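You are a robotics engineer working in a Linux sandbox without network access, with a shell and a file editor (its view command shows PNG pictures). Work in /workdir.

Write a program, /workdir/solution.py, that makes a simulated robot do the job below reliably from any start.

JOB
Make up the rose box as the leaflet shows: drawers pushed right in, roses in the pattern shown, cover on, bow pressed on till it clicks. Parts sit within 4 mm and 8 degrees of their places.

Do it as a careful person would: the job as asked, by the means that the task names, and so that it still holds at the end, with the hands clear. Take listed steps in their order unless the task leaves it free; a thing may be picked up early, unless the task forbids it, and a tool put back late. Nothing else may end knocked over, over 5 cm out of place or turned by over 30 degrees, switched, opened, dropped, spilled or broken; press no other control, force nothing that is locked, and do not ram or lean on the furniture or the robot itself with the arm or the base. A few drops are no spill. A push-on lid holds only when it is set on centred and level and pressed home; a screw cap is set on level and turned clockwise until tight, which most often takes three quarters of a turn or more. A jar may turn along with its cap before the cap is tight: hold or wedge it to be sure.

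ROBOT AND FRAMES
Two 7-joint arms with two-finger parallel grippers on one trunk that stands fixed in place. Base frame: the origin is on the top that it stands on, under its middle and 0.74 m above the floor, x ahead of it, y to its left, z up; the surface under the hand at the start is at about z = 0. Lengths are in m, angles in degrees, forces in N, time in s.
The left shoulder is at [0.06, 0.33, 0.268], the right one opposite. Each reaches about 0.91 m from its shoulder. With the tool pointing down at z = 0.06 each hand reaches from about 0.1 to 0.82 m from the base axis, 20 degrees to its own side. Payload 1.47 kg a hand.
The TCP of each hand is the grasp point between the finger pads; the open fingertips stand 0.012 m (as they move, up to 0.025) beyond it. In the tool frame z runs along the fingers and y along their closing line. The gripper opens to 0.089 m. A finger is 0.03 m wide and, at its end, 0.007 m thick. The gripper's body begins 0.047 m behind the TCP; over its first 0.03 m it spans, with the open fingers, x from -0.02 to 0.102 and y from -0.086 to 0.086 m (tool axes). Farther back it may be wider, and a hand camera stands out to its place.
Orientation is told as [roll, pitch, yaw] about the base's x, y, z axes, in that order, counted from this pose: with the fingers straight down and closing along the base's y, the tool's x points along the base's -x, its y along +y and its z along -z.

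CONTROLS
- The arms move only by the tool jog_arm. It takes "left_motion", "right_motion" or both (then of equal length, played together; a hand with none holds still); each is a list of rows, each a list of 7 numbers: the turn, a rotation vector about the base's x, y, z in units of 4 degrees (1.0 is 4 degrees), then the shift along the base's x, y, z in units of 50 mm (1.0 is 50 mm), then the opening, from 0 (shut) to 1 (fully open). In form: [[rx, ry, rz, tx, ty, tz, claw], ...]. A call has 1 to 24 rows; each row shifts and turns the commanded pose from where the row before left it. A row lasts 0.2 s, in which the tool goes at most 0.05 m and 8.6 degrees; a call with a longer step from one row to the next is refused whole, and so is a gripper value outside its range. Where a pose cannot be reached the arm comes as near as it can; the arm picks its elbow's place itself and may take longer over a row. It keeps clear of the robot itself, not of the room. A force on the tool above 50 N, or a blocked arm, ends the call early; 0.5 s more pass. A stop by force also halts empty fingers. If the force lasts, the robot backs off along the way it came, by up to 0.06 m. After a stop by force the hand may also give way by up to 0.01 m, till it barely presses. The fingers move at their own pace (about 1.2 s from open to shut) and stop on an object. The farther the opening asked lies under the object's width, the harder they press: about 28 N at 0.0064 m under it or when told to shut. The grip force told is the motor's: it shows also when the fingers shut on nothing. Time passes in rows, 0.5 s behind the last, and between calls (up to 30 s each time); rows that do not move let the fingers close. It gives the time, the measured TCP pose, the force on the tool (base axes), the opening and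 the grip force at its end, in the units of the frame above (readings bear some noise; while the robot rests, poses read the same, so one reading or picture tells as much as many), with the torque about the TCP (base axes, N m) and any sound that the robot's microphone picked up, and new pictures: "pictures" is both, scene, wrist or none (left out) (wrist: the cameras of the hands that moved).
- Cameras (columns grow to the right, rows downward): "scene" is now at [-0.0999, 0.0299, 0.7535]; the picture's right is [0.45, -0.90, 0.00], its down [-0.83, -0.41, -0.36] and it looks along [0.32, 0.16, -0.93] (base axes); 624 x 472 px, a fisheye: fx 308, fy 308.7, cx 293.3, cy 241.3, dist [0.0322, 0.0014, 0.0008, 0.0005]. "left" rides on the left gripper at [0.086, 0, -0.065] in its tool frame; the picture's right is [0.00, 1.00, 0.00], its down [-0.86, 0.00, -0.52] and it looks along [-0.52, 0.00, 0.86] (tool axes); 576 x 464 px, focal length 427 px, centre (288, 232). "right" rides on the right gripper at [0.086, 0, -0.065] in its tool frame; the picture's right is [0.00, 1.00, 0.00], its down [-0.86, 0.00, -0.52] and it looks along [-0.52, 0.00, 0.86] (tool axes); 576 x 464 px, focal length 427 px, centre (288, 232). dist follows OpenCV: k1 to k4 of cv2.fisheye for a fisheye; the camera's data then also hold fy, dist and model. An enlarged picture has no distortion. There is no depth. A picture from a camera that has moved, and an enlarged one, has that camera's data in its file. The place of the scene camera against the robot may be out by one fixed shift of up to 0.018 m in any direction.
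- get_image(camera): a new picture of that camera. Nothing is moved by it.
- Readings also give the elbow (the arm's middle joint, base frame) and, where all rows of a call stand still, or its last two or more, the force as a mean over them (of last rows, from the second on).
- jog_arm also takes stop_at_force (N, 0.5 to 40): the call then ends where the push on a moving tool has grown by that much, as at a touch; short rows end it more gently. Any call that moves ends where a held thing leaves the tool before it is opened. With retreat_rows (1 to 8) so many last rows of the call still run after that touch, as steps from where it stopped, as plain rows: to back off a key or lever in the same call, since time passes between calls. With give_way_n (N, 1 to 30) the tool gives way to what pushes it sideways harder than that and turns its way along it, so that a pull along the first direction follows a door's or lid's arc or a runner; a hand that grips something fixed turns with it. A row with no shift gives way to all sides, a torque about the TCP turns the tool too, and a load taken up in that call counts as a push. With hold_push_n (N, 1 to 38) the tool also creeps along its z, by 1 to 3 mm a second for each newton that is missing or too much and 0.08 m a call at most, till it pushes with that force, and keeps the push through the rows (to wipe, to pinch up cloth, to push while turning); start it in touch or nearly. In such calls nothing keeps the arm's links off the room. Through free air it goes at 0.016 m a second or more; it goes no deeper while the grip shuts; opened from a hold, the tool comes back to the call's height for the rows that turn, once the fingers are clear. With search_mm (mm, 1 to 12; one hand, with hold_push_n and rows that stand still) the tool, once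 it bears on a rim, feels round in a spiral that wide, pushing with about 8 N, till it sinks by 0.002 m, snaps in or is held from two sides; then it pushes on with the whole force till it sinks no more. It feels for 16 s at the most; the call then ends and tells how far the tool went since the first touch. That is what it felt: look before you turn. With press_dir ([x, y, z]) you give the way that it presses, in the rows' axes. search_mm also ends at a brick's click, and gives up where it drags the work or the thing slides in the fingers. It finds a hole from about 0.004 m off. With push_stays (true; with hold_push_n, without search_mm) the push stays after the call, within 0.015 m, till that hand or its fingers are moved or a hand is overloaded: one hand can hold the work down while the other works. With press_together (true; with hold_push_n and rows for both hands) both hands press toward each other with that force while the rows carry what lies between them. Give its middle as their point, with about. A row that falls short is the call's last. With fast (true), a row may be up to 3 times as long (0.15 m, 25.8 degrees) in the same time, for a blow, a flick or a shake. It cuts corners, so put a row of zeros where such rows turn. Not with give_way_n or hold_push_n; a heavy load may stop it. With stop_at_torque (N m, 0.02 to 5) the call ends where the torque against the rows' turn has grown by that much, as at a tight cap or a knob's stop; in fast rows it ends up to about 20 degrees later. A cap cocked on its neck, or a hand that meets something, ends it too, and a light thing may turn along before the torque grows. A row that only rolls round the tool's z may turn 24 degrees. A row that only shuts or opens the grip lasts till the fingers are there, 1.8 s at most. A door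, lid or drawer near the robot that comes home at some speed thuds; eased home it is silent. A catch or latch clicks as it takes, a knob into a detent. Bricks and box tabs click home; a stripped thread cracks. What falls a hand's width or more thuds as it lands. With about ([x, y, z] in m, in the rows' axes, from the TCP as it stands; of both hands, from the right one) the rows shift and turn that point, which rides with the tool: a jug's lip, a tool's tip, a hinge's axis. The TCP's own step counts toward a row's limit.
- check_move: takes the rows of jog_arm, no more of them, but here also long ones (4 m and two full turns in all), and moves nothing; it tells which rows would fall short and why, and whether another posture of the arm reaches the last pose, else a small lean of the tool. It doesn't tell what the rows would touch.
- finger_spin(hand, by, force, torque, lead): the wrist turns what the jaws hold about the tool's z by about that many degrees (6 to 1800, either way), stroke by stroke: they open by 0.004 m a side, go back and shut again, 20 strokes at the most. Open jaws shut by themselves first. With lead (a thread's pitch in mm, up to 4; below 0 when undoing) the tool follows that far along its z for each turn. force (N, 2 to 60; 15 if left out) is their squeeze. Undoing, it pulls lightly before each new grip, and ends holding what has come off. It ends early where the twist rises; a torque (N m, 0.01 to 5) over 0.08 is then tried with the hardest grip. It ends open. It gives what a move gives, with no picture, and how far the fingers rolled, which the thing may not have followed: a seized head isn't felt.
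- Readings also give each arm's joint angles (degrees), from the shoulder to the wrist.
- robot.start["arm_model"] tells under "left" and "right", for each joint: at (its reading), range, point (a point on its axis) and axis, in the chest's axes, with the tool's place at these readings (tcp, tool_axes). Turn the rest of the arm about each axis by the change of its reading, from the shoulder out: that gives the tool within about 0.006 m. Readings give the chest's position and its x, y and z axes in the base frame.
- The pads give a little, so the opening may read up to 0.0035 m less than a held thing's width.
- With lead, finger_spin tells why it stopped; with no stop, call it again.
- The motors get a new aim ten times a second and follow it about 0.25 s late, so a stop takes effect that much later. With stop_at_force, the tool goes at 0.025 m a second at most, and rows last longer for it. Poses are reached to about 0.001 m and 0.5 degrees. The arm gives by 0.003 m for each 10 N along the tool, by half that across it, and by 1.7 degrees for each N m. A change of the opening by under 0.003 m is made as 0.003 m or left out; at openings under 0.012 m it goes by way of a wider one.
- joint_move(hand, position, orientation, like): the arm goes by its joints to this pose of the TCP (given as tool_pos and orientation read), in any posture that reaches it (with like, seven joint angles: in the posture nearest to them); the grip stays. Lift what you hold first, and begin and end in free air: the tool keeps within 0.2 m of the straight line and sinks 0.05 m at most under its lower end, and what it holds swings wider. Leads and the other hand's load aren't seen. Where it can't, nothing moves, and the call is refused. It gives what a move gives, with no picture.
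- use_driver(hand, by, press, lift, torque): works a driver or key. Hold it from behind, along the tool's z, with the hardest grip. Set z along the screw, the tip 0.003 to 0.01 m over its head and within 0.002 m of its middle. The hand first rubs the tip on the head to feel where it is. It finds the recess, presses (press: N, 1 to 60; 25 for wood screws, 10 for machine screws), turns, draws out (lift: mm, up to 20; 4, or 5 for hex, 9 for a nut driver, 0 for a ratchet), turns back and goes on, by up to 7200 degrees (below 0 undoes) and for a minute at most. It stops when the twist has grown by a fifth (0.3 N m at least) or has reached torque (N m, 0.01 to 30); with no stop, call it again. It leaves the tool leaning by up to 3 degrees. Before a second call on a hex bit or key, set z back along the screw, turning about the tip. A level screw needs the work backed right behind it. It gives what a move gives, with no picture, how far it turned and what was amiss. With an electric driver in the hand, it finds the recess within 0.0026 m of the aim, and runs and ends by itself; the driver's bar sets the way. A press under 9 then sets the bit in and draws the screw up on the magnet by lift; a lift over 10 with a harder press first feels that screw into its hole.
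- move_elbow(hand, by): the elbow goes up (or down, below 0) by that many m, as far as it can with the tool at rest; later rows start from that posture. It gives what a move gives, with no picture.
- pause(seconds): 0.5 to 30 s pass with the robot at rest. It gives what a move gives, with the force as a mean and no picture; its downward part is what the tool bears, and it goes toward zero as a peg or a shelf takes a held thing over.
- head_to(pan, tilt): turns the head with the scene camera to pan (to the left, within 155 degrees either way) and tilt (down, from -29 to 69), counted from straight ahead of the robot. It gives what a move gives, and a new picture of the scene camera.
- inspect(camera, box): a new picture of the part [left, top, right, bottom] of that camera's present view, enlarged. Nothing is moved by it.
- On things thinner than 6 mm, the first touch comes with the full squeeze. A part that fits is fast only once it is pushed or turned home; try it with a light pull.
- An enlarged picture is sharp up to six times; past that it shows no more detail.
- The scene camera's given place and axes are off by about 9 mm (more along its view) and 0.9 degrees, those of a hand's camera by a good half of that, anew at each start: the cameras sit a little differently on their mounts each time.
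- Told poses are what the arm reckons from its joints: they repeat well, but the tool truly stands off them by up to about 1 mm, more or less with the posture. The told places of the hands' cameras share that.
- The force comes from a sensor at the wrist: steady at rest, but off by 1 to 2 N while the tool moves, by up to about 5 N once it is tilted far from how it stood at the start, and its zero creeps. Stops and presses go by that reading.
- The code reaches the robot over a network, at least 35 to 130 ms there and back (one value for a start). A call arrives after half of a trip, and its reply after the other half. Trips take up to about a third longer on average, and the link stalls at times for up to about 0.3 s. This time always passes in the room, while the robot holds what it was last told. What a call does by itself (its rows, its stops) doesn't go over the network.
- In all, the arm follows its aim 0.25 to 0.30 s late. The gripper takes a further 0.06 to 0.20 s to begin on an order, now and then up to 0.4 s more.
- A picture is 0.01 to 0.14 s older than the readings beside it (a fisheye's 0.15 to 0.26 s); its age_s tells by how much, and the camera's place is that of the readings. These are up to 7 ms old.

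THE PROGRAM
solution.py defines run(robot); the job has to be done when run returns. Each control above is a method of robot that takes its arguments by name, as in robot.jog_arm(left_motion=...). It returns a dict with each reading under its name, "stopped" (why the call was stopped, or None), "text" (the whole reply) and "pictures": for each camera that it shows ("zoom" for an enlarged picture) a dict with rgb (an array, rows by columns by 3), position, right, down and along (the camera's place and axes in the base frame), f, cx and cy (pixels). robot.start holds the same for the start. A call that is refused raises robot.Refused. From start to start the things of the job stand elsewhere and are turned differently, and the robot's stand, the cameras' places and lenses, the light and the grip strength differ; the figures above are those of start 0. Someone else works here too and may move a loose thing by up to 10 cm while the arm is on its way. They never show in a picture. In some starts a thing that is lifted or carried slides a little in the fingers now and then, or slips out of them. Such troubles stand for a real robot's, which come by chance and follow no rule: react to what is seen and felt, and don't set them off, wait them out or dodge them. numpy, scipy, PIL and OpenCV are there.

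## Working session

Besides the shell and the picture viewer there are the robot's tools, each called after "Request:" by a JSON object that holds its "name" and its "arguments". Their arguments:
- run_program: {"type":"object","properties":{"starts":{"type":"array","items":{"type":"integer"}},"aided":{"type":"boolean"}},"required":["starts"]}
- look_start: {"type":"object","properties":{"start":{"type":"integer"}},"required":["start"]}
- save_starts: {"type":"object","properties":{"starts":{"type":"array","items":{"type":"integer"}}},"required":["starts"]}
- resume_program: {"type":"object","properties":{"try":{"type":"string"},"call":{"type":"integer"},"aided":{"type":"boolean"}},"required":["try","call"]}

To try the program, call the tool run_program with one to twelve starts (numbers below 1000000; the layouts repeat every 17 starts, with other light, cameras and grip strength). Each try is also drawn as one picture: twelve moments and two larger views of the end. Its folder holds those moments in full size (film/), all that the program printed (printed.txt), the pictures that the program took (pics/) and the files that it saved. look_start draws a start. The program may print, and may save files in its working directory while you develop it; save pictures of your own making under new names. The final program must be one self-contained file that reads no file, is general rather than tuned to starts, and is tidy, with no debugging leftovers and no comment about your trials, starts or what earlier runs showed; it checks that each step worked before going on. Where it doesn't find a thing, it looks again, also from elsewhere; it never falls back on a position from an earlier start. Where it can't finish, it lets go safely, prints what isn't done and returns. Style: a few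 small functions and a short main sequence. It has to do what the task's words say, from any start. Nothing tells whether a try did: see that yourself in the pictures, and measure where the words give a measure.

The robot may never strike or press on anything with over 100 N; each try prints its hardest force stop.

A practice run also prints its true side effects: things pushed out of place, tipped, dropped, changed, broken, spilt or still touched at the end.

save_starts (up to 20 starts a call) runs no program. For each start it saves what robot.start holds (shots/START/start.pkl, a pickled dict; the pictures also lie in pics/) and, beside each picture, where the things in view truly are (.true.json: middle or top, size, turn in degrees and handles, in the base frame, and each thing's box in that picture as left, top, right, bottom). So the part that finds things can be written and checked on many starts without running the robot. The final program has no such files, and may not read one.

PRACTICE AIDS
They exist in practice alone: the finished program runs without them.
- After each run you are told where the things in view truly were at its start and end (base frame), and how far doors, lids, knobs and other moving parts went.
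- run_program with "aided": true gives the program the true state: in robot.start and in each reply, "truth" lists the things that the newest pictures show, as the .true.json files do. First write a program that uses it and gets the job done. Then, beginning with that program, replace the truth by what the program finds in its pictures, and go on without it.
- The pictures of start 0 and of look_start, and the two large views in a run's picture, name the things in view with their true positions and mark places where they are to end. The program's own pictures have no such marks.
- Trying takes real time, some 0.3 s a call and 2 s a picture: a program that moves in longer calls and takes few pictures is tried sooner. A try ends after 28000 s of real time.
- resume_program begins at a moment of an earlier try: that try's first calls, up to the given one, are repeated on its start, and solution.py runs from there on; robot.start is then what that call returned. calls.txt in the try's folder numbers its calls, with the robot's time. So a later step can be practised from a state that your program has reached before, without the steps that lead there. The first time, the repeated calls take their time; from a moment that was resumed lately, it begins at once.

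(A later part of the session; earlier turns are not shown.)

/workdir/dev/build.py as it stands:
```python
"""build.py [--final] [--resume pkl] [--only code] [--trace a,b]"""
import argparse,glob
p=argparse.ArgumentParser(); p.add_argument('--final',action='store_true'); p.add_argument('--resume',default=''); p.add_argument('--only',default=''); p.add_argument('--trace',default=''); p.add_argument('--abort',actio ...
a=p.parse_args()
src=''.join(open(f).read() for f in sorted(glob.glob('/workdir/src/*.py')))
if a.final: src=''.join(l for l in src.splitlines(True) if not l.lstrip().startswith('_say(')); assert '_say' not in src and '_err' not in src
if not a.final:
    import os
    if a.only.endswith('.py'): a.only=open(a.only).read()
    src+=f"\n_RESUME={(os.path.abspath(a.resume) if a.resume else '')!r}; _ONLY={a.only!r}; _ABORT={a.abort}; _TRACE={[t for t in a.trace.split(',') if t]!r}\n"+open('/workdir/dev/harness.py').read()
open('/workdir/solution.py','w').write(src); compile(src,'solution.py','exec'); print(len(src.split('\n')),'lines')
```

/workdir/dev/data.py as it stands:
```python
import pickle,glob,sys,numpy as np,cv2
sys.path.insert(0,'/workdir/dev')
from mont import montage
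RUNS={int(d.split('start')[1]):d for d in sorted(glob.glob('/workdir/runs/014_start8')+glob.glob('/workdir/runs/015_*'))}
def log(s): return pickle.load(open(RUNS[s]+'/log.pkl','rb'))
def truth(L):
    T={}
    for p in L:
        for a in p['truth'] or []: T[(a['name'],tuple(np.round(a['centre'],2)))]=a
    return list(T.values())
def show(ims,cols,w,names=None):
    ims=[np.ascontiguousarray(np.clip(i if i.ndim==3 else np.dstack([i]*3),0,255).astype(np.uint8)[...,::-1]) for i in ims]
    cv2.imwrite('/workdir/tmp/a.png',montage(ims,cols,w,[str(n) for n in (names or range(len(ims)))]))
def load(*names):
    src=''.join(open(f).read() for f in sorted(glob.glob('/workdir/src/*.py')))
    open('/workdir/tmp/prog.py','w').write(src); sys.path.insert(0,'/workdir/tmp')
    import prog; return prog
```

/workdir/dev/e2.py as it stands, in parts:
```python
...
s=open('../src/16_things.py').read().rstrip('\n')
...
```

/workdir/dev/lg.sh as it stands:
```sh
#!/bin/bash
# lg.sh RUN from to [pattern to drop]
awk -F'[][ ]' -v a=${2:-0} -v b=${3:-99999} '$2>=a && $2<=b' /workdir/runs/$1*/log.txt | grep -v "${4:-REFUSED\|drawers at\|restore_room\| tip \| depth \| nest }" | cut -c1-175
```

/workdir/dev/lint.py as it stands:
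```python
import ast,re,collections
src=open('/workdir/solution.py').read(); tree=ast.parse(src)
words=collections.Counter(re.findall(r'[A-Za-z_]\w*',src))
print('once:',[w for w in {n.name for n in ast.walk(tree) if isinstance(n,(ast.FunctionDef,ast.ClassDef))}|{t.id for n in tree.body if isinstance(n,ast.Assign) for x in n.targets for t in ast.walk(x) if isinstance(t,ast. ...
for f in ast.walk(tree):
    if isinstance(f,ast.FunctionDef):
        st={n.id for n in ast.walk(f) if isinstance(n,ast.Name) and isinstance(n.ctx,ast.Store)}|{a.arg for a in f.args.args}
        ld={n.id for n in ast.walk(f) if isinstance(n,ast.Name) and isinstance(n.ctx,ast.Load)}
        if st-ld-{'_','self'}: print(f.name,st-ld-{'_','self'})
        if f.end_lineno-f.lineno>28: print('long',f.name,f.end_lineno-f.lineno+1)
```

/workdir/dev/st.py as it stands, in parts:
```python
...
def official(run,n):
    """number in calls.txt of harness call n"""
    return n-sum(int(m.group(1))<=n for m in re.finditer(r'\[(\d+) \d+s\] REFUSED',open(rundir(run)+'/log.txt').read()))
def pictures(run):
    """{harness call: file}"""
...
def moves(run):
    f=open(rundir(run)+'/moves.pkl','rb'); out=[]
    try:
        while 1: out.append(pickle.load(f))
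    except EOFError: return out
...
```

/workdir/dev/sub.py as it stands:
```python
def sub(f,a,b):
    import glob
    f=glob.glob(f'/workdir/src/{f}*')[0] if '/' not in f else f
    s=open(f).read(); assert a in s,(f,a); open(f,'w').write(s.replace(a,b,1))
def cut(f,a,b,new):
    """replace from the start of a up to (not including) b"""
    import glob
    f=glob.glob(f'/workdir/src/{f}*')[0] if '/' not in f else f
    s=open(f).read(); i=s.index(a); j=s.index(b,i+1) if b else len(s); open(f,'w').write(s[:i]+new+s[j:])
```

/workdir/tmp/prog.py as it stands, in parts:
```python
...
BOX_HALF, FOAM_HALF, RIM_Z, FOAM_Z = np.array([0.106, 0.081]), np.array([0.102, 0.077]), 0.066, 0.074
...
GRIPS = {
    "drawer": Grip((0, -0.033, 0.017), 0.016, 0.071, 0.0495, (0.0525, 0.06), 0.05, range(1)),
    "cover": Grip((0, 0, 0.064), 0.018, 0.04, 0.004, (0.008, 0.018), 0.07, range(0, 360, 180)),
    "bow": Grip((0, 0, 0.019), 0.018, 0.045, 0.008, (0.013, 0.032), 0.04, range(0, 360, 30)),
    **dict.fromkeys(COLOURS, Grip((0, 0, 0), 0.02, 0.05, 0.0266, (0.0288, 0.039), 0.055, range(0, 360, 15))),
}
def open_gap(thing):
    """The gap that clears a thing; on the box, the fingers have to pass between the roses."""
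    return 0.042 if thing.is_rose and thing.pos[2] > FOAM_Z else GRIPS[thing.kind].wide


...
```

Request:
{"name": "run_program", "arguments": {"starts": [219,39,25], "aided": true}}

```text
start 219: the program ran to its end; ended at 751 s after 474 calls; force stops 0; side effects: none; picture: runs/061_start219/film.png
truly, at the start (base frame, m): rose box middle [0.326, 0.238, 0.037], turned -88.0 degrees; soap drawer middle [0.484, 0.134, 0.015], turned -8.0 degrees; soap drawer middle [0.459, -0.021, 0.015], turned -165.0 degrees; soap rose middle [0.52, 0.575, 0.031], turned -14.0 degrees; soap rose middle [0.452, 0.448, 0.038], turned -91.0 degrees; soap rose middle [0.451, 0.39, 0.038], turned -91.0 degrees; soap rose middle [0.395, 0.507, 0.038], turned -91.0 degrees; soap rose middle [0.394, 0.449, 0.038], turned -91.0 degrees; soap rose middle [0.393, 0.391, 0.038], turned -91.0 degrees; soap rose middle [0.375, 0.581, 0.031], turned 94.0 degrees; soap rose middle [0.337, 0.45, 0.038], turned -91.0 degrees; soap rose middle [0.336, 0.392, 0.038], turned -91.0 degrees; soap rose middle [0.279, 0.451, 0.038], turned -91.0 degrees; clear cover middle [0.216, 0.008, 0.037], turned -8.0 degrees; dotted bow middle [0.482, 0.301, 0.015], turned -85.0 degrees; rose carrier middle [0.366, 0.45, 0.017], turned -91.0 degrees
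truly, at the end (base frame, m): rose box middle [0.343, 0.235, 0.037], turned -89.0 degrees; soap drawer middle [0.304, 0.283, 0.019], turned -89.0 degrees; soap drawer middle [0.306, 0.184, 0.019], turned -89.0 degrees; soap rose middle [0.394, 0.161, 0.078], turned -14.0 degrees; soap rose middle [0.294, 0.209, 0.078], turned -104.0 degrees; soap rose middle [0.295, 0.159, 0.078], turned -104.0 degrees; soap rose middle [0.292, 0.259, 0.078], turned -60.0 degrees; soap rose middle [0.341, 0.31, 0.078], turned -89.0 degrees; soap rose middle [0.291, 0.309, 0.078], turned -104.0 degrees; soap rose middle [0.392, 0.311, 0.078], turned 95.0 degrees; soap rose middle [0.393, 0.261, 0.078], turned -60.0 degrees; soap rose middle [0.343, 0.26, 0.078], turned -82.0 degrees; soap rose middle [0.344, 0.21, 0.078], turned -157.0 degrees; soap rose middle [0.344, 0.16, 0.078], turned -104.0 degrees; soap rose middle [0.394, 0.21, 0.078], turned 66.0 degrees; clear cover middle [0.342, 0.234, 0.103], turned -89.0 degrees
The rose box is made up.
[474] END real 803s cpu 55s

start 39: the program ran to its end; ended at 845 s after 506 calls; force stops 0; side effects: none; picture: runs/061_start39/film.png
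truly, at the start (base frame, m): rose box middle [0.28, 0.317, 0.037], turned -92.0 degrees; soap drawer middle [0.416, 0.139, 0.015], turned 176.0 degrees; soap drawer middle [0.557, 0.073, 0.015], turned -163.0 degrees; soap rose middle [0.497, 0.608, 0.031], turned 95.0 degrees; soap rose middle [0.408, 0.561, 0.038], turned -89.0 degrees; soap rose middle [0.409, 0.503, 0.038], turned -89.0 degrees; soap rose middle [0.283, 0.692, 0.031], turned -22.0 degrees; soap rose middle [0.35, 0.561, 0.038], turned -89.0 degrees; soap rose middle [0.291, 0.618, 0.038], turned -89.0 degrees; soap rose middle [0.292, 0.56, 0.038], turned -89.0 degrees; soap rose middle [0.293, 0.502, 0.038], turned -89.0 degrees; soap rose middle [0.077, 0.597, 0.031], turned 57.0 degrees; soap rose middle [0.234, 0.559, 0.038], turned -89.0 degrees; soap rose middle [0.15, 0.476, 0.031], turned 2.0 degrees; clear cover middle [0.25, 0.086, 0.037], turned 1.0 degrees; dotted bow middle [0.438, 0.364, 0.015], turned -89.0 degrees
truly, at the end (base frame, m): rose box middle [0.302, 0.315, 0.037], turned -92.0 degrees; soap drawer middle [0.263, 0.266, 0.019], turned -92.0 degrees; soap rose middle [0.354, 0.389, 0.078], turned 100.0 degrees; soap rose middle [0.251, 0.291, 0.078], turned -147.0 degrees; soap rose middle [0.249, 0.241, 0.078], turned 5.0 degrees; soap rose middle [0.301, 0.291, 0.078], turned -35.0 degrees; soap rose middle [0.304, 0.39, 0.078], turned -107.0 degrees; soap rose middle [0.351, 0.289, 0.078], turned 24.0 degrees; soap rose middle [0.253, 0.342, 0.078], turned -137.0 degrees; soap rose middle [0.353, 0.339, 0.078], turned -91.0 degrees; soap rose middle [0.254, 0.392, 0.078], turned -96.0 degrees; soap rose middle [0.35, 0.239, 0.078], turned 101.0 degrees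; soap rose middle [0.299, 0.24, 0.078], turned -91.0 degrees; soap rose middle [0.302, 0.34, 0.078], turned -45.0 degrees; clear cover middle [0.302, 0.316, 0.103], turned 88.0 degrees; dotted bow middle [0.302, 0.316, 0.135], turned -117.0 degrees
Looking again: the box has been moved.
Looking again: a white rose is not where it was.
The rose box is made up.
[506] END real 887s cpu 123s

start 25: the program ran to its end; ended at 1052 s after 569 calls; force stops 0; side effects: none; picture: runs/061_start25/film.png
truly, at the start (base frame, m): rose box middle [0.278, 0.308, 0.037], turned 7.0 degrees; soap drawer middle [0.419, 0.111, 0.015], turned 175.0 degrees; soap drawer middle [0.498, 0.082, 0.015], turned -180.0 degrees; soap rose middle [0.493, 0.61, 0.031], turned 123.0 degrees; soap rose middle [0.422, 0.553, 0.038], turned -90.0 degrees; soap rose middle [0.422, 0.318, 0.016], turned 118.0 degrees; soap rose middle [0.364, 0.611, 0.038], turned -90.0 degrees; soap rose middle [0.364, 0.553, 0.038], turned -90.0 degrees; soap rose middle [0.281, 0.714, 0.031], turned 172.0 degrees; soap rose middle [0.306, 0.553, 0.038], turned -90.0 degrees; soap rose middle [0.306, 0.495, 0.038], turned -90.0 degrees; soap rose middle [0.133, 0.64, 0.031], turned -32.0 degrees; soap rose middle [0.248, 0.553, 0.038], turned -90.0 degrees; clear cover middle [0.242, 0.103, 0.037], turned -5.0 degrees; dotted bow middle [0.467, 0.305, 0.015], turned 161.0 degrees; lilac tester bottle middle [0.315, -0.046, 0.037], turned -90.0 degrees
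truly, at the end (base frame, m): rose box middle [0.274, 0.315, 0.037], turned 6.0 degrees; soap drawer middle [0.328, 0.283, 0.019], turned 6.0 degrees; soap drawer middle [0.229, 0.273, 0.019], turned 6.0 degrees; soap rose middle [0.195, 0.358, 0.078], turned 68.0 degrees; soap rose middle [0.305, 0.268, 0.078], turned -102.0 degrees; soap rose middle [0.294, 0.368, 0.078], turned 147.0 degrees; soap rose middle [0.254, 0.263, 0.078], turned -84.0 degrees; soap rose middle [0.2, 0.307, 0.078], turned -174.0 degrees; soap rose middle [0.205, 0.258, 0.078], turned 126.0 degrees; soap rose middle [0.299, 0.317, 0.078], turned 127.0 degrees; soap rose middle [0.245, 0.362, 0.078], turned 170.0 degrees; soap rose middle [0.354, 0.273, 0.078], turned -84.0 degrees; soap rose middle [0.344, 0.372, 0.078], turned -47.0 degrees; soap rose middle [0.349, 0.323, 0.078], turned -40.0 degrees; soap rose middle [0.249, 0.312, 0.078], turned -130.0 degrees; clear cover middle [0.273, 0.315, 0.103], turned -174.0 degrees
Looking again: a red rose is not where it was.
Looking again: the fingers met something above a white rose.
Looking again: the fingers met something above a white rose.
Looking again: the fingers met something above a purple rose.
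The rose box is made up.
[569] END real 1154s cpu 291s
```

```bash
cd /workdir/dev && python3 build.py --final && cp ../solution.py ../tmp/final_062.py; for s in 219 39 25; do echo "--- $s"; ./lg.sh 061_start$s 0 2000 NOTHING | grep "hover\|TROUBLE\|planted" | cut -c1-130 | awk '{ if ($3=="planted") printf " planted %s", $4; else printf "\n%s", $0 }'; echo; done
```

```text
2309 lines
--- 219

[59 118s] hover drawer(0.485,0.141,0.000 y-8 s0.67)<0.2,0.2 0.4> [-0.0003 -0.0015  0.    ] 0.64
[73 143s] hover bow(0.482,0.300,0.000 y0 s0.71)<-0.1,-1.0> [ 0.0004 -0.0007  0.    ] 0.75
[102 190s] hover drawer(0.462,-0.028,0.000 y-165 s0.72)<0.9,-0.9 -0.4> [-0.0011  0.0005  0.    ] 0.52
[138 254s] hover drawer(0.231,0.650,0.000 y89 s0.73)<0.6,0.4 -0.6> [ 0.0003 -0.0004  0.    ] 0.61
[206 371s] hover purple(0.118,0.430,0.046 y0 s0.90)<-1.1,0.3 t0> [0.0009 0.0001 0.    ] 0.9 planted 1.3
[224 398s] hover red(0.376,0.582,0.046 y0 s0.88)<0.7,0.6 t0> [0.0001 0.0001 0.    ] 0.83 planted 1.7
[242 423s] hover red(0.520,0.575,0.046 y0 s0.91)<0.4,0.1 t0> [ 0.0004 -0.      0.    ] 0.84 planted 1.8
[260 449s] hover white(0.337,0.451,0.053 y0 s0.85)<-0.2,0.9 t0> [ 0.0004 -0.0003  0.    ] 0.84 planted 1.9 planted 1.2
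[295 501s] hover purple(0.336,0.392,0.053 y0 s0.91)<0.5,0.3 t0> [-0.0005 -0.0007  0.    ] 0.87 planted 0.5
[313 524s] hover white(0.395,0.450,0.053 y0 s0.49)<0.9,1.3 t0> [-0.0005 -0.0013  0.    ] 0.6 planted 0.2
[331 547s] hover white(0.277,0.453,0.053 y0 s0.59)<-0.6,1.6 t0> [ 0.0005 -0.0012  0.    ] 0.53 planted 0.3
[349 571s] hover purple(0.393,0.391,0.053 y0 s0.91)<0.1,0.1 t0> [-0.0001 -0.0009  0.    ] 0.83 planted 1.8
[367 594s] hover purple(0.451,0.391,0.053 y0 s0.89)<0.2,0.7 t0> [-0.0001 -0.0013  0.    ] 0.91 planted 1.6
[385 621s] hover white(0.452,0.449,0.053 y0 s0.65)<0.4,1.1 t0> [-0.0001 -0.0011  0.    ] 0.65 planted 0.3
[403 644s] hover red(0.395,0.508,0.053 y0 s0.92)<0.4,0.7 t0> [-0.0004 -0.0009  0.    ] 0.92 planted 0.6
[423 672s] hover cover(0.218,0.008,0.000 y-8 s0.34)<2.4,-0.0 0.0> [-0.0005 -0.0002  0.    ] 0.83
[457 720s] hover bow(0.448,0.651,0.000 y0 s0.86)<-1.1,1.0> [ 0.0001 -0.      0.    ] 0.88
--- 39

[63 116s] hover bow(0.438,0.366,0.000 y0 s0.90)<-0.5,2.1> [0.0005 0.0006 0.    ] 0.86
[93 160s] hover drawer(0.415,0.133,0.000 y175 s0.67)<-0.1,0.1 -0.8> [-0.0001 -0.0003  0.    ] 0.49
[126 215s] hover drawer(0.558,0.067,0.000 y-164 s0.66)<-0.5,-0.1 -0.6> [0.0001 0.0011 0.    ] 0.47
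[194 333s] hover purple(0.350,0.474,0.053 y0 s0.96)<-0.2,-1.2 t5> [ 0.0009 -0.0002  0.    ] 0.93
[201 343s] TROUBLE the box has been moved | plant_rose:1937 < fit:2219 < fetch:2245 planted 1.6
[231 425s] TROUBLE a white rose is not where it was | hover:1639 < take:1644 < fetch:2245
[267 485s] hover red(0.497,0.609,0.046 y0 s0.81)<0.1,1.1 t0> [0.0003 0.     0.    ] 0.81 planted 0.3
[285 510s] hover red(0.077,0.597,0.046 y0 s0.92)<0.3,0.3 t0> [ 0.0003 -0.0002  0.    ] 0.88 planted 1.2
[303 537s] hover white(0.292,0.560,0.053 y0 s0.81)<-0.3,0.5 t0> [0.     0.0006 0.    ] 0.62 planted 1.4 planted 1.1
[339 590s] hover red(0.283,0.693,0.046 y0 s0.91)<-0.3,0.6 t0> [-0.     -0.0001  0.    ] 0.88 planted 1.5
[357 614s] hover white(0.351,0.561,0.053 y0 s0.90)<-0.4,0.6 t0> [-0.0006 -0.0007  0.    ] 0.81 planted 0.7
[375 638s] hover white(0.232,0.559,0.053 y0 s0.82)<-1.4,0.3 t0> [0.0002 0.0005 0.    ] 0.72 planted 1.0
[393 664s] hover purple(0.292,0.502,0.053 y0 s0.96)<-0.7,0.2 t0> [-0.0003 -0.0005  0.    ] 0.73 planted 0.8
[411 692s] hover purple(0.408,0.504,0.053 y0 s0.97)<-0.8,0.8 t0> [0.0005 0.0002 0.    ] 0.75 planted 1.4
[429 723s] hover white(0.408,0.561,0.053 y0 s0.75)<0.3,0.3 t0> [-0.0002  0.0007  0.    ] 0.67 planted 1.2
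[447 754s] hover red(0.291,0.619,0.053 y0 s0.98)<0.1,0.5 t0> [0.0008 0.0002 0.    ] 0.92 planted 0.8
[467 784s] hover cover(0.250,0.085,0.000 y1 s0.43)<-0.2,-0.7 0.2> [0.0011 0.0002 0.    ] 0.84
[489 814s] hover bow(0.491,0.487,0.000 y0 s0.76)<1.1,-1.3> [ 0.     -0.0001  0.    ] 0.72
--- 25

[59 137s] hover cover(0.243,0.102,0.000 y-6 s0.35)<1.4,-0.5 -1.0> [0.0007 0.0016 0.    ] 0.83
[85 208s] hover drawer(0.419,0.106,0.000 y175 s0.72)<0.6,1.2 0.2> [-0.0001 -0.0001  0.    ] 0.48
[122 281s] hover drawer(0.499,0.076,0.000 y179 s0.69)<1.1,0.5 -0.6> [-0.0001 -0.0001  0.    ] 0.46
[162 361s] hover purple(0.425,0.334,0.019 y84 t80 s0.73)<1.2,1.6 t80> [-0.0004  0.0001  0.    ] 0.68 planted 1.1
[180 390s] hover red(0.134,0.642,0.046 y0 s0.88)<0.6,1.6 t0> [ 0.0024 -0.0192  0.    ] 0.0
[180 390s] TROUBLE a red rose is not where it was | hover:1639 < take:1644 < fetch:2245
[232 496s] hover red(0.068,0.671,0.019 y-24 t91 s0.78)<0.9,1.0 t80> [ 0.0006 -0.0002  0.    ] 0.73 planted 1.0
[250 527s] hover red(0.493,0.612,0.046 y0 s0.88)<0.4,1.6 t0> [-0.0002  0.0004  0.    ] 0.86 planted 1.3
[268 553s] hover white(0.307,0.554,0.053 y0 s0.79)<0.8,0.7 t0> [-0.0002  0.0014  0.    ] 0.65
[272 560s] TROUBLE the fingers met something above a white rose | take:1653 < fetch:2245 < complete:2269
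[306 628s] hover white(0.307,0.554,0.053 y0 s0.73)<0.6,1.3 t0> [-0.0011 -0.0002  0.    ] 0.57 planted 1.3
[324 655s] hover purple(0.121,0.492,0.046 y0 s0.98)<1.2,0.1 t0> [-0.0007  0.0002  0.    ] 0.95 planted 0.8
[342 681s] hover red(0.281,0.715,0.046 y0 s0.87)<0.0,1.2 t0> [-0.0006  0.0009  0.    ] 0.83 planted 0.7
[360 707s] hover white(0.248,0.554,0.053 y0 s0.75)<0.5,0.8 t0> [-0.0003  0.0015  0.    ] 0.62 planted 2.3
[379 734s] hover white(0.366,0.554,0.053 y0 s0.64)<1.1,0.6 t0> [-0.0011  0.0005  0.    ] 0.6
[383 741s] TROUBLE the fingers met something above a white rose | take:1653 < fetch:2245 < complete:2269
[405 778s] hover white(0.366,0.554,0.053 y0 s0.75)<-0.2,0.8 t0> [-0.0003  0.0002  0.    ] 0.56 planted 2.2
[423 803s] hover purple(0.308,0.497,0.053 y0 s0.97)<0.6,1.5 t0> [-0.0003  0.0008  0.    ] 0.93
[427 809s] TROUBLE the fingers met something above a purple rose | take:1653 < fetch:2245 < complete:2269
[449 849s] hover purple(0.308,0.496,0.053 y0 s0.96)<1.0,1.5 t0> [0.0002 0.0008 0.    ] 0.91 planted 0.7
[467 876s] hover purple(0.367,0.497,0.053 y0 s0.97)<1.5,1.6 t0> [-0.0001  0.0006  0.    ] 0.9 planted 0.5
[486 907s] hover white(0.427,0.553,0.053 y0 s0.81)<2.8,-0.4 t0> [0.0005 0.001  0.    ] 0.7 planted 0.5
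[504 934s] hover red(0.366,0.612,0.053 y0 s0.93)<0.7,0.9 t0> [0.0002 0.0002 0.    ] 0.89 planted 1.2
[526 980s] hover cover(0.149,-0.150,0.000 y83 s0.35)<0.2,-0.3 -0.4> [0.0017 0.0009 0.    ] 0.83
[552 1026s] hover bow(0.470,0.306,0.000 y0 s0.85)<1.4,1.8> [0.0003 0.0006 0.    ] 0.88
```

```bash
cd /workdir/dev && cat > z11.py <<'E'
from st import *
run=sys.argv[1]
for a,b in zip(sys.argv[2::2],sys.argv[3::2]):
    for m in moves(run):
        if int(a)<=m['n']<=int(b):
            r=m['r']; s=m['side']; print(m['n'],m['name'][:3],s[0],r[s+'_tool_pos'],r[s+'_orientation'],'F',r[s+'_ft_force'],'T',r[s+'_ft_torque'],r[s+'_finger_gap'],m['k'].get('stop_at_force'),(r['stopped'] or '')[:90])
    print()
E
python3 z11.py 061_start25 267 273 305 311 378 384 404 410 422 428 448 454; cat > z12.py <<'E'
from st import *
run=sys.argv[1]; ps=pictures(run); ks=[max(k for k in ps if k<=int(n)) for n in sys.argv[2:]]
show([cv2.imread(ps[k])[...,::-1] for k in ks],3,420,ks)
E
python3 z12.py 061_start25 268 379 423 306 405 449
```

```text
267 jog l [0.3063, 0.5583, 0.112] [0.0, 15.0, 90.1] F [-0.2, -0.3, 0.4] T [0.07, -0.04, 0.02] 0.0884 None 
269 jog l [0.3061, 0.5582, 0.1117] [0.0, 14.8, 90.1] F [-0.5, -0.2, 0.4] T [0.04, -0.09, 0.04] 0.0496 None 
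270 jog l [0.3072, 0.5599, 0.0791] [0.0, 14.8, 90.1] F [-0.5, -0.2, 0.2] T [0.03, -0.09, 0.02] 0.0496 4 stopped in row 8 (left hand): the force on the tool changed by as much as was asked; the c
271 jog l [0.3072, 0.5595, 0.0785] [0.0, 14.8, 90.1] F [-0.5, -0.1, 0.3] T [0.01, -0.1, 0.03] 0.0496 4 stopped in row 2 (left hand): the force on the tool changed by as much as was asked; the c
272 jog l [0.3072, 0.5599, 0.0782] [-0.1, 15.3, 90.1] F [-0.4, -0.1, 0.2] T [0.02, -0.08, 0.02] 0.0496 8 stopped in row 2 (left hand): the force on the tool changed by as much as was asked; the c
273 jog l [0.3069, 0.5592, 0.2003] [-0.2, 15.3, 90.0] F [-0.5, -0.2, 0.2] T [0.03, -0.09, 0.02] 0.0496 15 

305 jog l [0.3023, 0.5582, 0.1125] [0.1, 15.0, 134.7] F [-0.5, -0.3, 0.3] T [0.05, -0.06, 0.04] 0.0884 None 
307 jog l [0.3028, 0.5581, 0.1127] [0.1, 15.0, 134.6] F [-0.4, -0.3, 0.6] T [0.04, -0.04, 0.03] 0.0496 None 
308 jog l [0.3027, 0.5581, 0.0714] [0.2, 15.0, 134.7] F [-0.5, -0.2, 0.5] T [0.03, -0.06, 0.02] 0.0496 4 
309 jog l [0.303, 0.5586, 0.0728] [0.1, 15.0, 134.7] F [-1.1, -1.1, 3.5] T [0.01, -0.06, 0.03] 0.0307 None 
310 jog l [0.3025, 0.5586, 0.1278] [0.0, 15.0, 134.7] F [-0.5, -0.3, 0.3] T [0.05, -0.07, 0.03] 0.0307 None 
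311 jog l [0.3023, 0.5576, 0.1673] [0.0, 15.0, 134.6] F [-0.4, 0.1, 0.3] T [-0.02, -0.04, 0.01] 0.0307 None 

378 jog l [0.3656, 0.5587, 0.1125] [0.2, 14.8, 90.1] F [-0.7, -0.3, 0.5] T [0.05, -0.11, 0.03] 0.0884 None 
380 jog l [0.3655, 0.5587, 0.1125] [0.1, 14.7, 90.1] F [-0.6, -0.1, 0.7] T [0.03, -0.1, 0.03] 0.0503 None 
381 jog l [0.3656, 0.5585, 0.0797] [0.1, 14.7, 90.1] F [-0.5, -0.1, 0.6] T [0.02, -0.09, 0.02] 0.0503 4 stopped in row 9 (left hand): the force on the tool changed by as much as was asked; the c
382 jog l [0.366, 0.5589, 0.0785] [0.1, 14.7, 90.1] F [-1.0, -0.1, 1.1] T [0.01, -0.1, 0.02] 0.0503 4 stopped in row 2 (left hand): the force on the tool changed by as much as was asked; the c
383 jog l [0.3658, 0.5588, 0.078] [0.0, 15.2, 90.1] F [-0.5, -0.1, 0.5] T [0.03, -0.09, 0.03] 0.0503 8 stopped in row 2 (left hand): the force on the tool changed by as much as was asked; the c
384 jog l [0.3657, 0.5585, 0.2001] [0.0, 15.2, 90.0] F [-0.6, 0.0, 0.5] T [0.0, -0.1, 0.02] 0.0503 15 

404 jog l [0.3644, 0.5581, 0.1141] [0.2, 14.7, 119.7] F [-0.7, -0.2, 0.6] T [0.04, -0.09, 0.03] 0.0888 None 
406 jog l [0.3644, 0.5581, 0.114] [0.2, 14.7, 119.7] F [-0.7, -0.1, 0.5] T [0.03, -0.09, 0.03] 0.05 None 
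407 jog l [0.3632, 0.5584, 0.072] [0.3, 14.7, 119.7] F [-0.6, -0.1, 0.7] T [0.03, -0.09, 0.02] 0.05 4 
408 jog l [0.3632, 0.5591, 0.0727] [0.3, 14.7, 119.7] F [-0.8, -0.1, 2.3] T [0.0, -0.08, 0.02] 0.0318 None 
409 jog l [0.363, 0.558, 0.1273] [0.3, 14.7, 119.7] F [-1.1, -0.4, 0.1] T [0.03, -0.15, 0.04] 0.0311 None 
410 jog l [0.3626, 0.5579, 0.1676] [0.3, 14.7, 119.7] F [-0.5, -0.2, 0.2] T [0.02, -0.07, 0.02] 0.0311 None 

422 jog l [0.3074, 0.4967, 0.1125] [0.0, 0.0, 90.1] F [-0.7, -0.1, 0.3] T [0.0, -0.11, -0.01] 0.0884 None 
424 jog l [0.3075, 0.4967, 0.1127] [-0.1, -0.1, 90.1] F [-0.6, -0.2, 0.4] T [0.02, -0.1, 0.0] 0.0503 None 
425 jog l [0.3074, 0.4972, 0.0787] [-0.1, -0.1, 90.1] F [-0.7, -0.2, 0.5] T [0.03, -0.12, -0.01] 0.0503 4 stopped in row 8 (left hand): the force on the tool changed by as much as was asked; the c
426 jog l [0.3079, 0.4974, 0.0786] [-0.3, -0.2, 90.1] F [-0.7, -0.1, 0.6] T [0.01, -0.1, 0.0] 0.0503 4 stopped in row 2 (left hand): the force on the tool changed by as much as was asked; the c
427 jog l [0.3078, 0.4972, 0.0787] [-0.1, -0.1, 90.2] F [-1.1, -0.1, 1.6] T [0.02, -0.15, 0.0] 0.0503 8 stopped in row 2 (left hand): the force on the tool changed by as much as was asked; the c
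428 jog l [0.3075, 0.4963, 0.1993] [0.4, 0.0, 89.6] F [-0.8, 0.0, 0.3] T [-0.01, -0.13, -0.02] 0.0503 15 

448 jog l [0.3079, 0.4961, 0.1139] [0.1, 0.0, 59.8] F [-0.7, -0.1, 0.3] T [0.0, -0.12, -0.02] 0.0884 None 
450 jog l [0.3079, 0.4962, 0.1139] [0.1, 0.0, 59.8] F [-0.7, -0.1, 0.3] T [-0.01, -0.11, -0.01] 0.0503 None 
451 jog l [0.3076, 0.4972, 0.0736] [0.2, 0.0, 59.8] F [-0.7, 0.1, 0.4] T [-0.01, -0.12, -0.01] 0.0503 4 
452 jog l [0.3077, 0.4972, 0.0746] [0.2, 0.0, 59.8] F [-1.3, -0.6, 3.5] T [-0.01, -0.08, 0.0] 0.0311 None 
453 jog l [0.3081, 0.4969, 0.1287] [0.1, 0.0, 59.8] F [-0.7, 0.0, -0.1] T [-0.01, -0.12, -0.02] 0.0311 None 
454 jog l [0.3076, 0.4973, 0.1684] [0.1, 0.0, 59.7] F [-0.8, 0.1, 0.1] T [-0.02, -0.12, -0.02] 0.0311 None 
```

View /workdir/tmp/a.png

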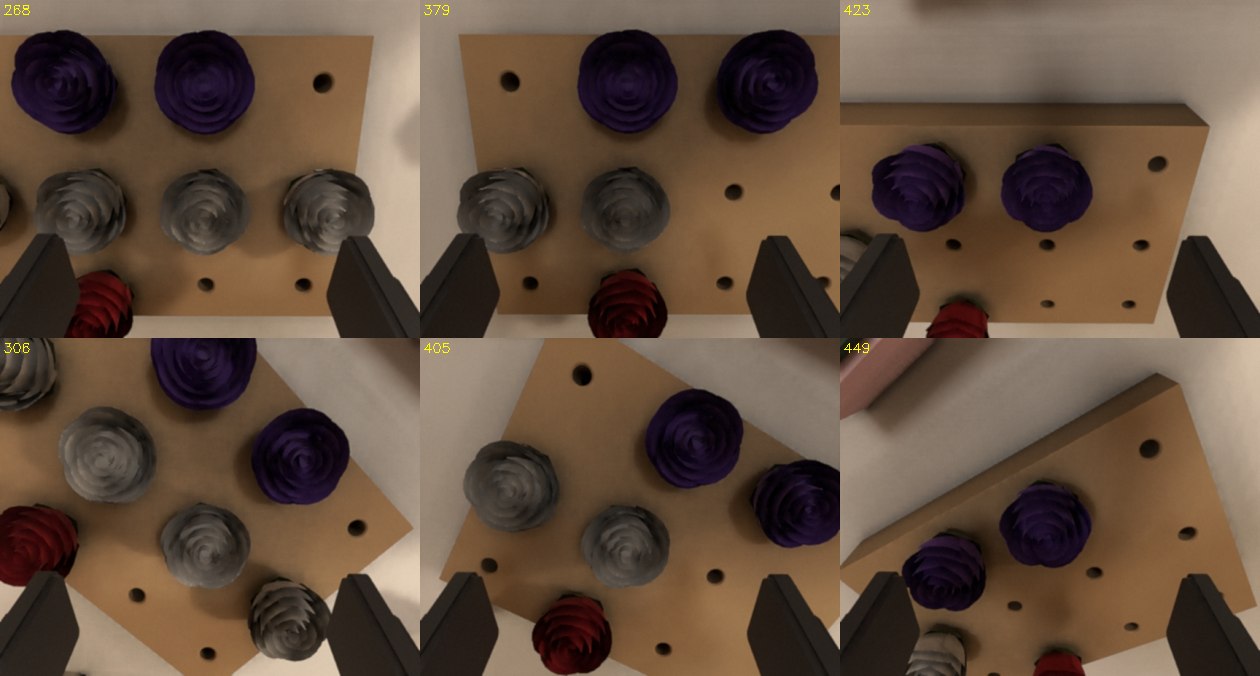

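```bash
cd /workdir/dev && python3 - <<'E'
from sub import *
sub('40','''    """The gap that clears a thing; on the box, the fingers have to pass between the roses."""
    return 0.042 if thing.is_rose and thing.pos[2] > FOAM_Z else GRIPS[thing.kind].wide
''','''    """The gap that clears a thing; on the box and in the rack, the fingers have to pass between the roses."""
    if thing.is_rose and thing.pos[2] > 0.05:
        return 0.042 if thing.pos[2] > FOAM_Z else 0.046
    return GRIPS[thing.kind].wide
''')
E
ls ../runs/061_start25 | grep fetch | tr '\n' ' '; python3 -c "
from st import *
import glob
n=sorted(int(f.split('state_')[1].split('_')[0]) for f in glob.glob('/workdir/runs/061_start25/state_*_fetch.pkl')); print([(k,official('061_start25',k)) for k in n])"; python3 build.py --resume ../runs/061_start25/state_263_fetch.pkl
```

```text
state_114_fetch.pkl state_155_fetch.pkl state_175_fetch.pkl state_227_fetch.pkl state_245_fetch.pkl state_263_fetch.pkl state_302_fetch.pkl state_319_fetch.pkl state_337_fetch.pkl state_355_fetch.pkl state_374_fetch.pkl state_401_fetch.pkl state_418_fetch.pkl state_445_fetch.pkl state_462_fetch.pkl state_481_fetch.pkl state_499_fetch.pkl state_517_fetch.pkl state_545_fetch.pkl state_77_fetch.pkl [(77, 77), (114, 114), (155, 155), (175, 175), (227, 227), (245, 245), (263, 263), (302, 302), (319, 319), (337, 337), (355, 355), (374, 374), (401, 401), (418, 418), (445, 445), (462, 462), (481, 481), (499, 499), (517, 517), (545, 545)]
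2448 lines
```

Request:
{"name": "resume_program", "arguments": {"try": "061_start25", "call": 263, "aided": true}}

```text
start 25: the program ran to its end; ended at 885 s after 216 calls; force stops 0; side effects: none; picture: runs/062_start25/film.png
truly, at the start (base frame, m): rose box middle [0.278, 0.308, 0.037], turned 7.0 degrees; soap drawer middle [0.419, 0.111, 0.015], turned 175.0 degrees; soap drawer middle [0.498, 0.082, 0.015], turned -180.0 degrees; soap rose middle [0.493, 0.61, 0.031], turned 123.0 degrees; soap rose middle [0.422, 0.553, 0.038], turned -90.0 degrees; soap rose middle [0.422, 0.318, 0.016], turned 118.0 degrees; soap rose middle [0.364, 0.611, 0.038], turned -90.0 degrees; soap rose middle [0.364, 0.553, 0.038], turned -90.0 degrees; soap rose middle [0.281, 0.714, 0.031], turned 172.0 degrees; soap rose middle [0.306, 0.553, 0.038], turned -90.0 degrees; soap rose middle [0.306, 0.495, 0.038], turned -90.0 degrees; soap rose middle [0.133, 0.64, 0.031], turned -32.0 degrees; soap rose middle [0.248, 0.553, 0.038], turned -90.0 degrees; clear cover middle [0.242, 0.103, 0.037], turned -5.0 degrees; dotted bow middle [0.467, 0.305, 0.015], turned 161.0 degrees; lilac tester bottle middle [0.315, -0.046, 0.037], turned -90.0 degrees
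truly, at the end (base frame, m): rose box middle [0.276, 0.315, 0.037], turned 6.0 degrees; soap drawer middle [0.33, 0.283, 0.019], turned 6.0 degrees; soap drawer middle [0.231, 0.273, 0.019], turned 6.0 degrees; soap rose middle [0.197, 0.357, 0.078], turned 69.0 degrees; soap rose middle [0.307, 0.268, 0.078], turned -84.0 degrees; soap rose middle [0.296, 0.367, 0.078], turned 147.0 degrees; soap rose middle [0.256, 0.263, 0.078], turned -85.0 degrees; soap rose middle [0.202, 0.307, 0.078], turned -174.0 degrees; soap rose middle [0.207, 0.257, 0.078], turned 96.0 degrees; soap rose middle [0.302, 0.317, 0.078], turned 127.0 degrees; soap rose middle [0.246, 0.362, 0.078], turned -147.0 degrees; soap rose middle [0.357, 0.273, 0.078], turned -83.0 degrees; soap rose middle [0.346, 0.372, 0.078], turned -47.0 degrees; soap rose middle [0.351, 0.322, 0.078], turned -39.0 degrees; soap rose middle [0.252, 0.312, 0.078], turned -130.0 degrees; clear cover middle [0.277, 0.314, 0.103], turned -174.0 degrees
The rose box is made up.
[479] END real 704s cpu 32s
```

```bash
cd /workdir/dev && python3 build.py --final && python3 lint.py; cp ../solution.py ../tmp/final_063.py; diff ../tmp/final_057.py ../solution.py; grep -n "_say\|truth\|open(\|pickle" ../solution.py; awk 'length>120' ../solution.py | wc -l
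```

```text
2311 lines
once: ['numpy', 'run']
long search 32
put_cover {'axes'}
632c632,635
<     """Makes a hand camera's sightings (view, hole numbers, pixels) of the box agree; gives the box."""
---
>     """Makes a hand camera's sightings (view, hole numbers, pixels) of the box agree; gives the box.
> 
>     In each of them the hand may truly stand a little off its told pose, by a shift and a turn of its own.
>     """
637,638c640,644
<         holes = posed(x).place(HOLES - 0.0015 * UP)
<         return np.concatenate([view.pixels(holes[numbers]) - pixels for view, numbers, pixels in sightings])
---
>         holes, offsets = posed(x).place(HOLES - 0.0015 * UP), x[3:].reshape(-1, 2, 3)
>         errors = [0.4 * offsets / [[0.0007], [0.0025]]]
>         for (view, numbers, pixels), (shift, spin) in zip(sightings, offsets):
>             errors.append(view.pixels(holes[numbers] + shift + np.cross(spin, holes[numbers] - view.eye)) - pixels)
>         return np.concatenate(errors, axis=None)
640c646
<     return posed(fit_mount(camera, misses, 3))
---
>     return posed(fit_mount(camera, misses, 3 + 6 * len(sightings)))
901a908
>         self.trail = []  # the postures that the last moves by the joints began in
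1092a1100
>         self.trail = self.trail[-4:] + [self.joints]
1105,1106c1113,1114
<         """Postures that may lead round things: above here and above the goal, high ones, and some in between."""
<         vias, ends = [], np.array([self.joints, goal])
---
>         """Postures that may lead round things: recent ones, above here and the goal, high ones and some in between."""
>         vias, ends = list(self.trail), np.array([self.joints, goal])
1274a1283
>                 sightings = sightings if norm(box.pos - table.box.pos) < 0.03 else []  # else the box has been moved
1493,1494c1502,1505
<     """The gap that clears a thing; on the box, the fingers have to pass between the roses."""
<     return 0.042 if thing.is_rose and thing.pos[2] > FOAM_Z else GRIPS[thing.kind].wide
---
>     """The gap that clears a thing; on the box and in the rack, the fingers have to pass between the roses."""
>     if thing.is_rose and thing.pos[2] > 0.05:
>         return 0.042 if thing.pos[2] > FOAM_Z else 0.046
>     return GRIPS[thing.kind].wide
0
```

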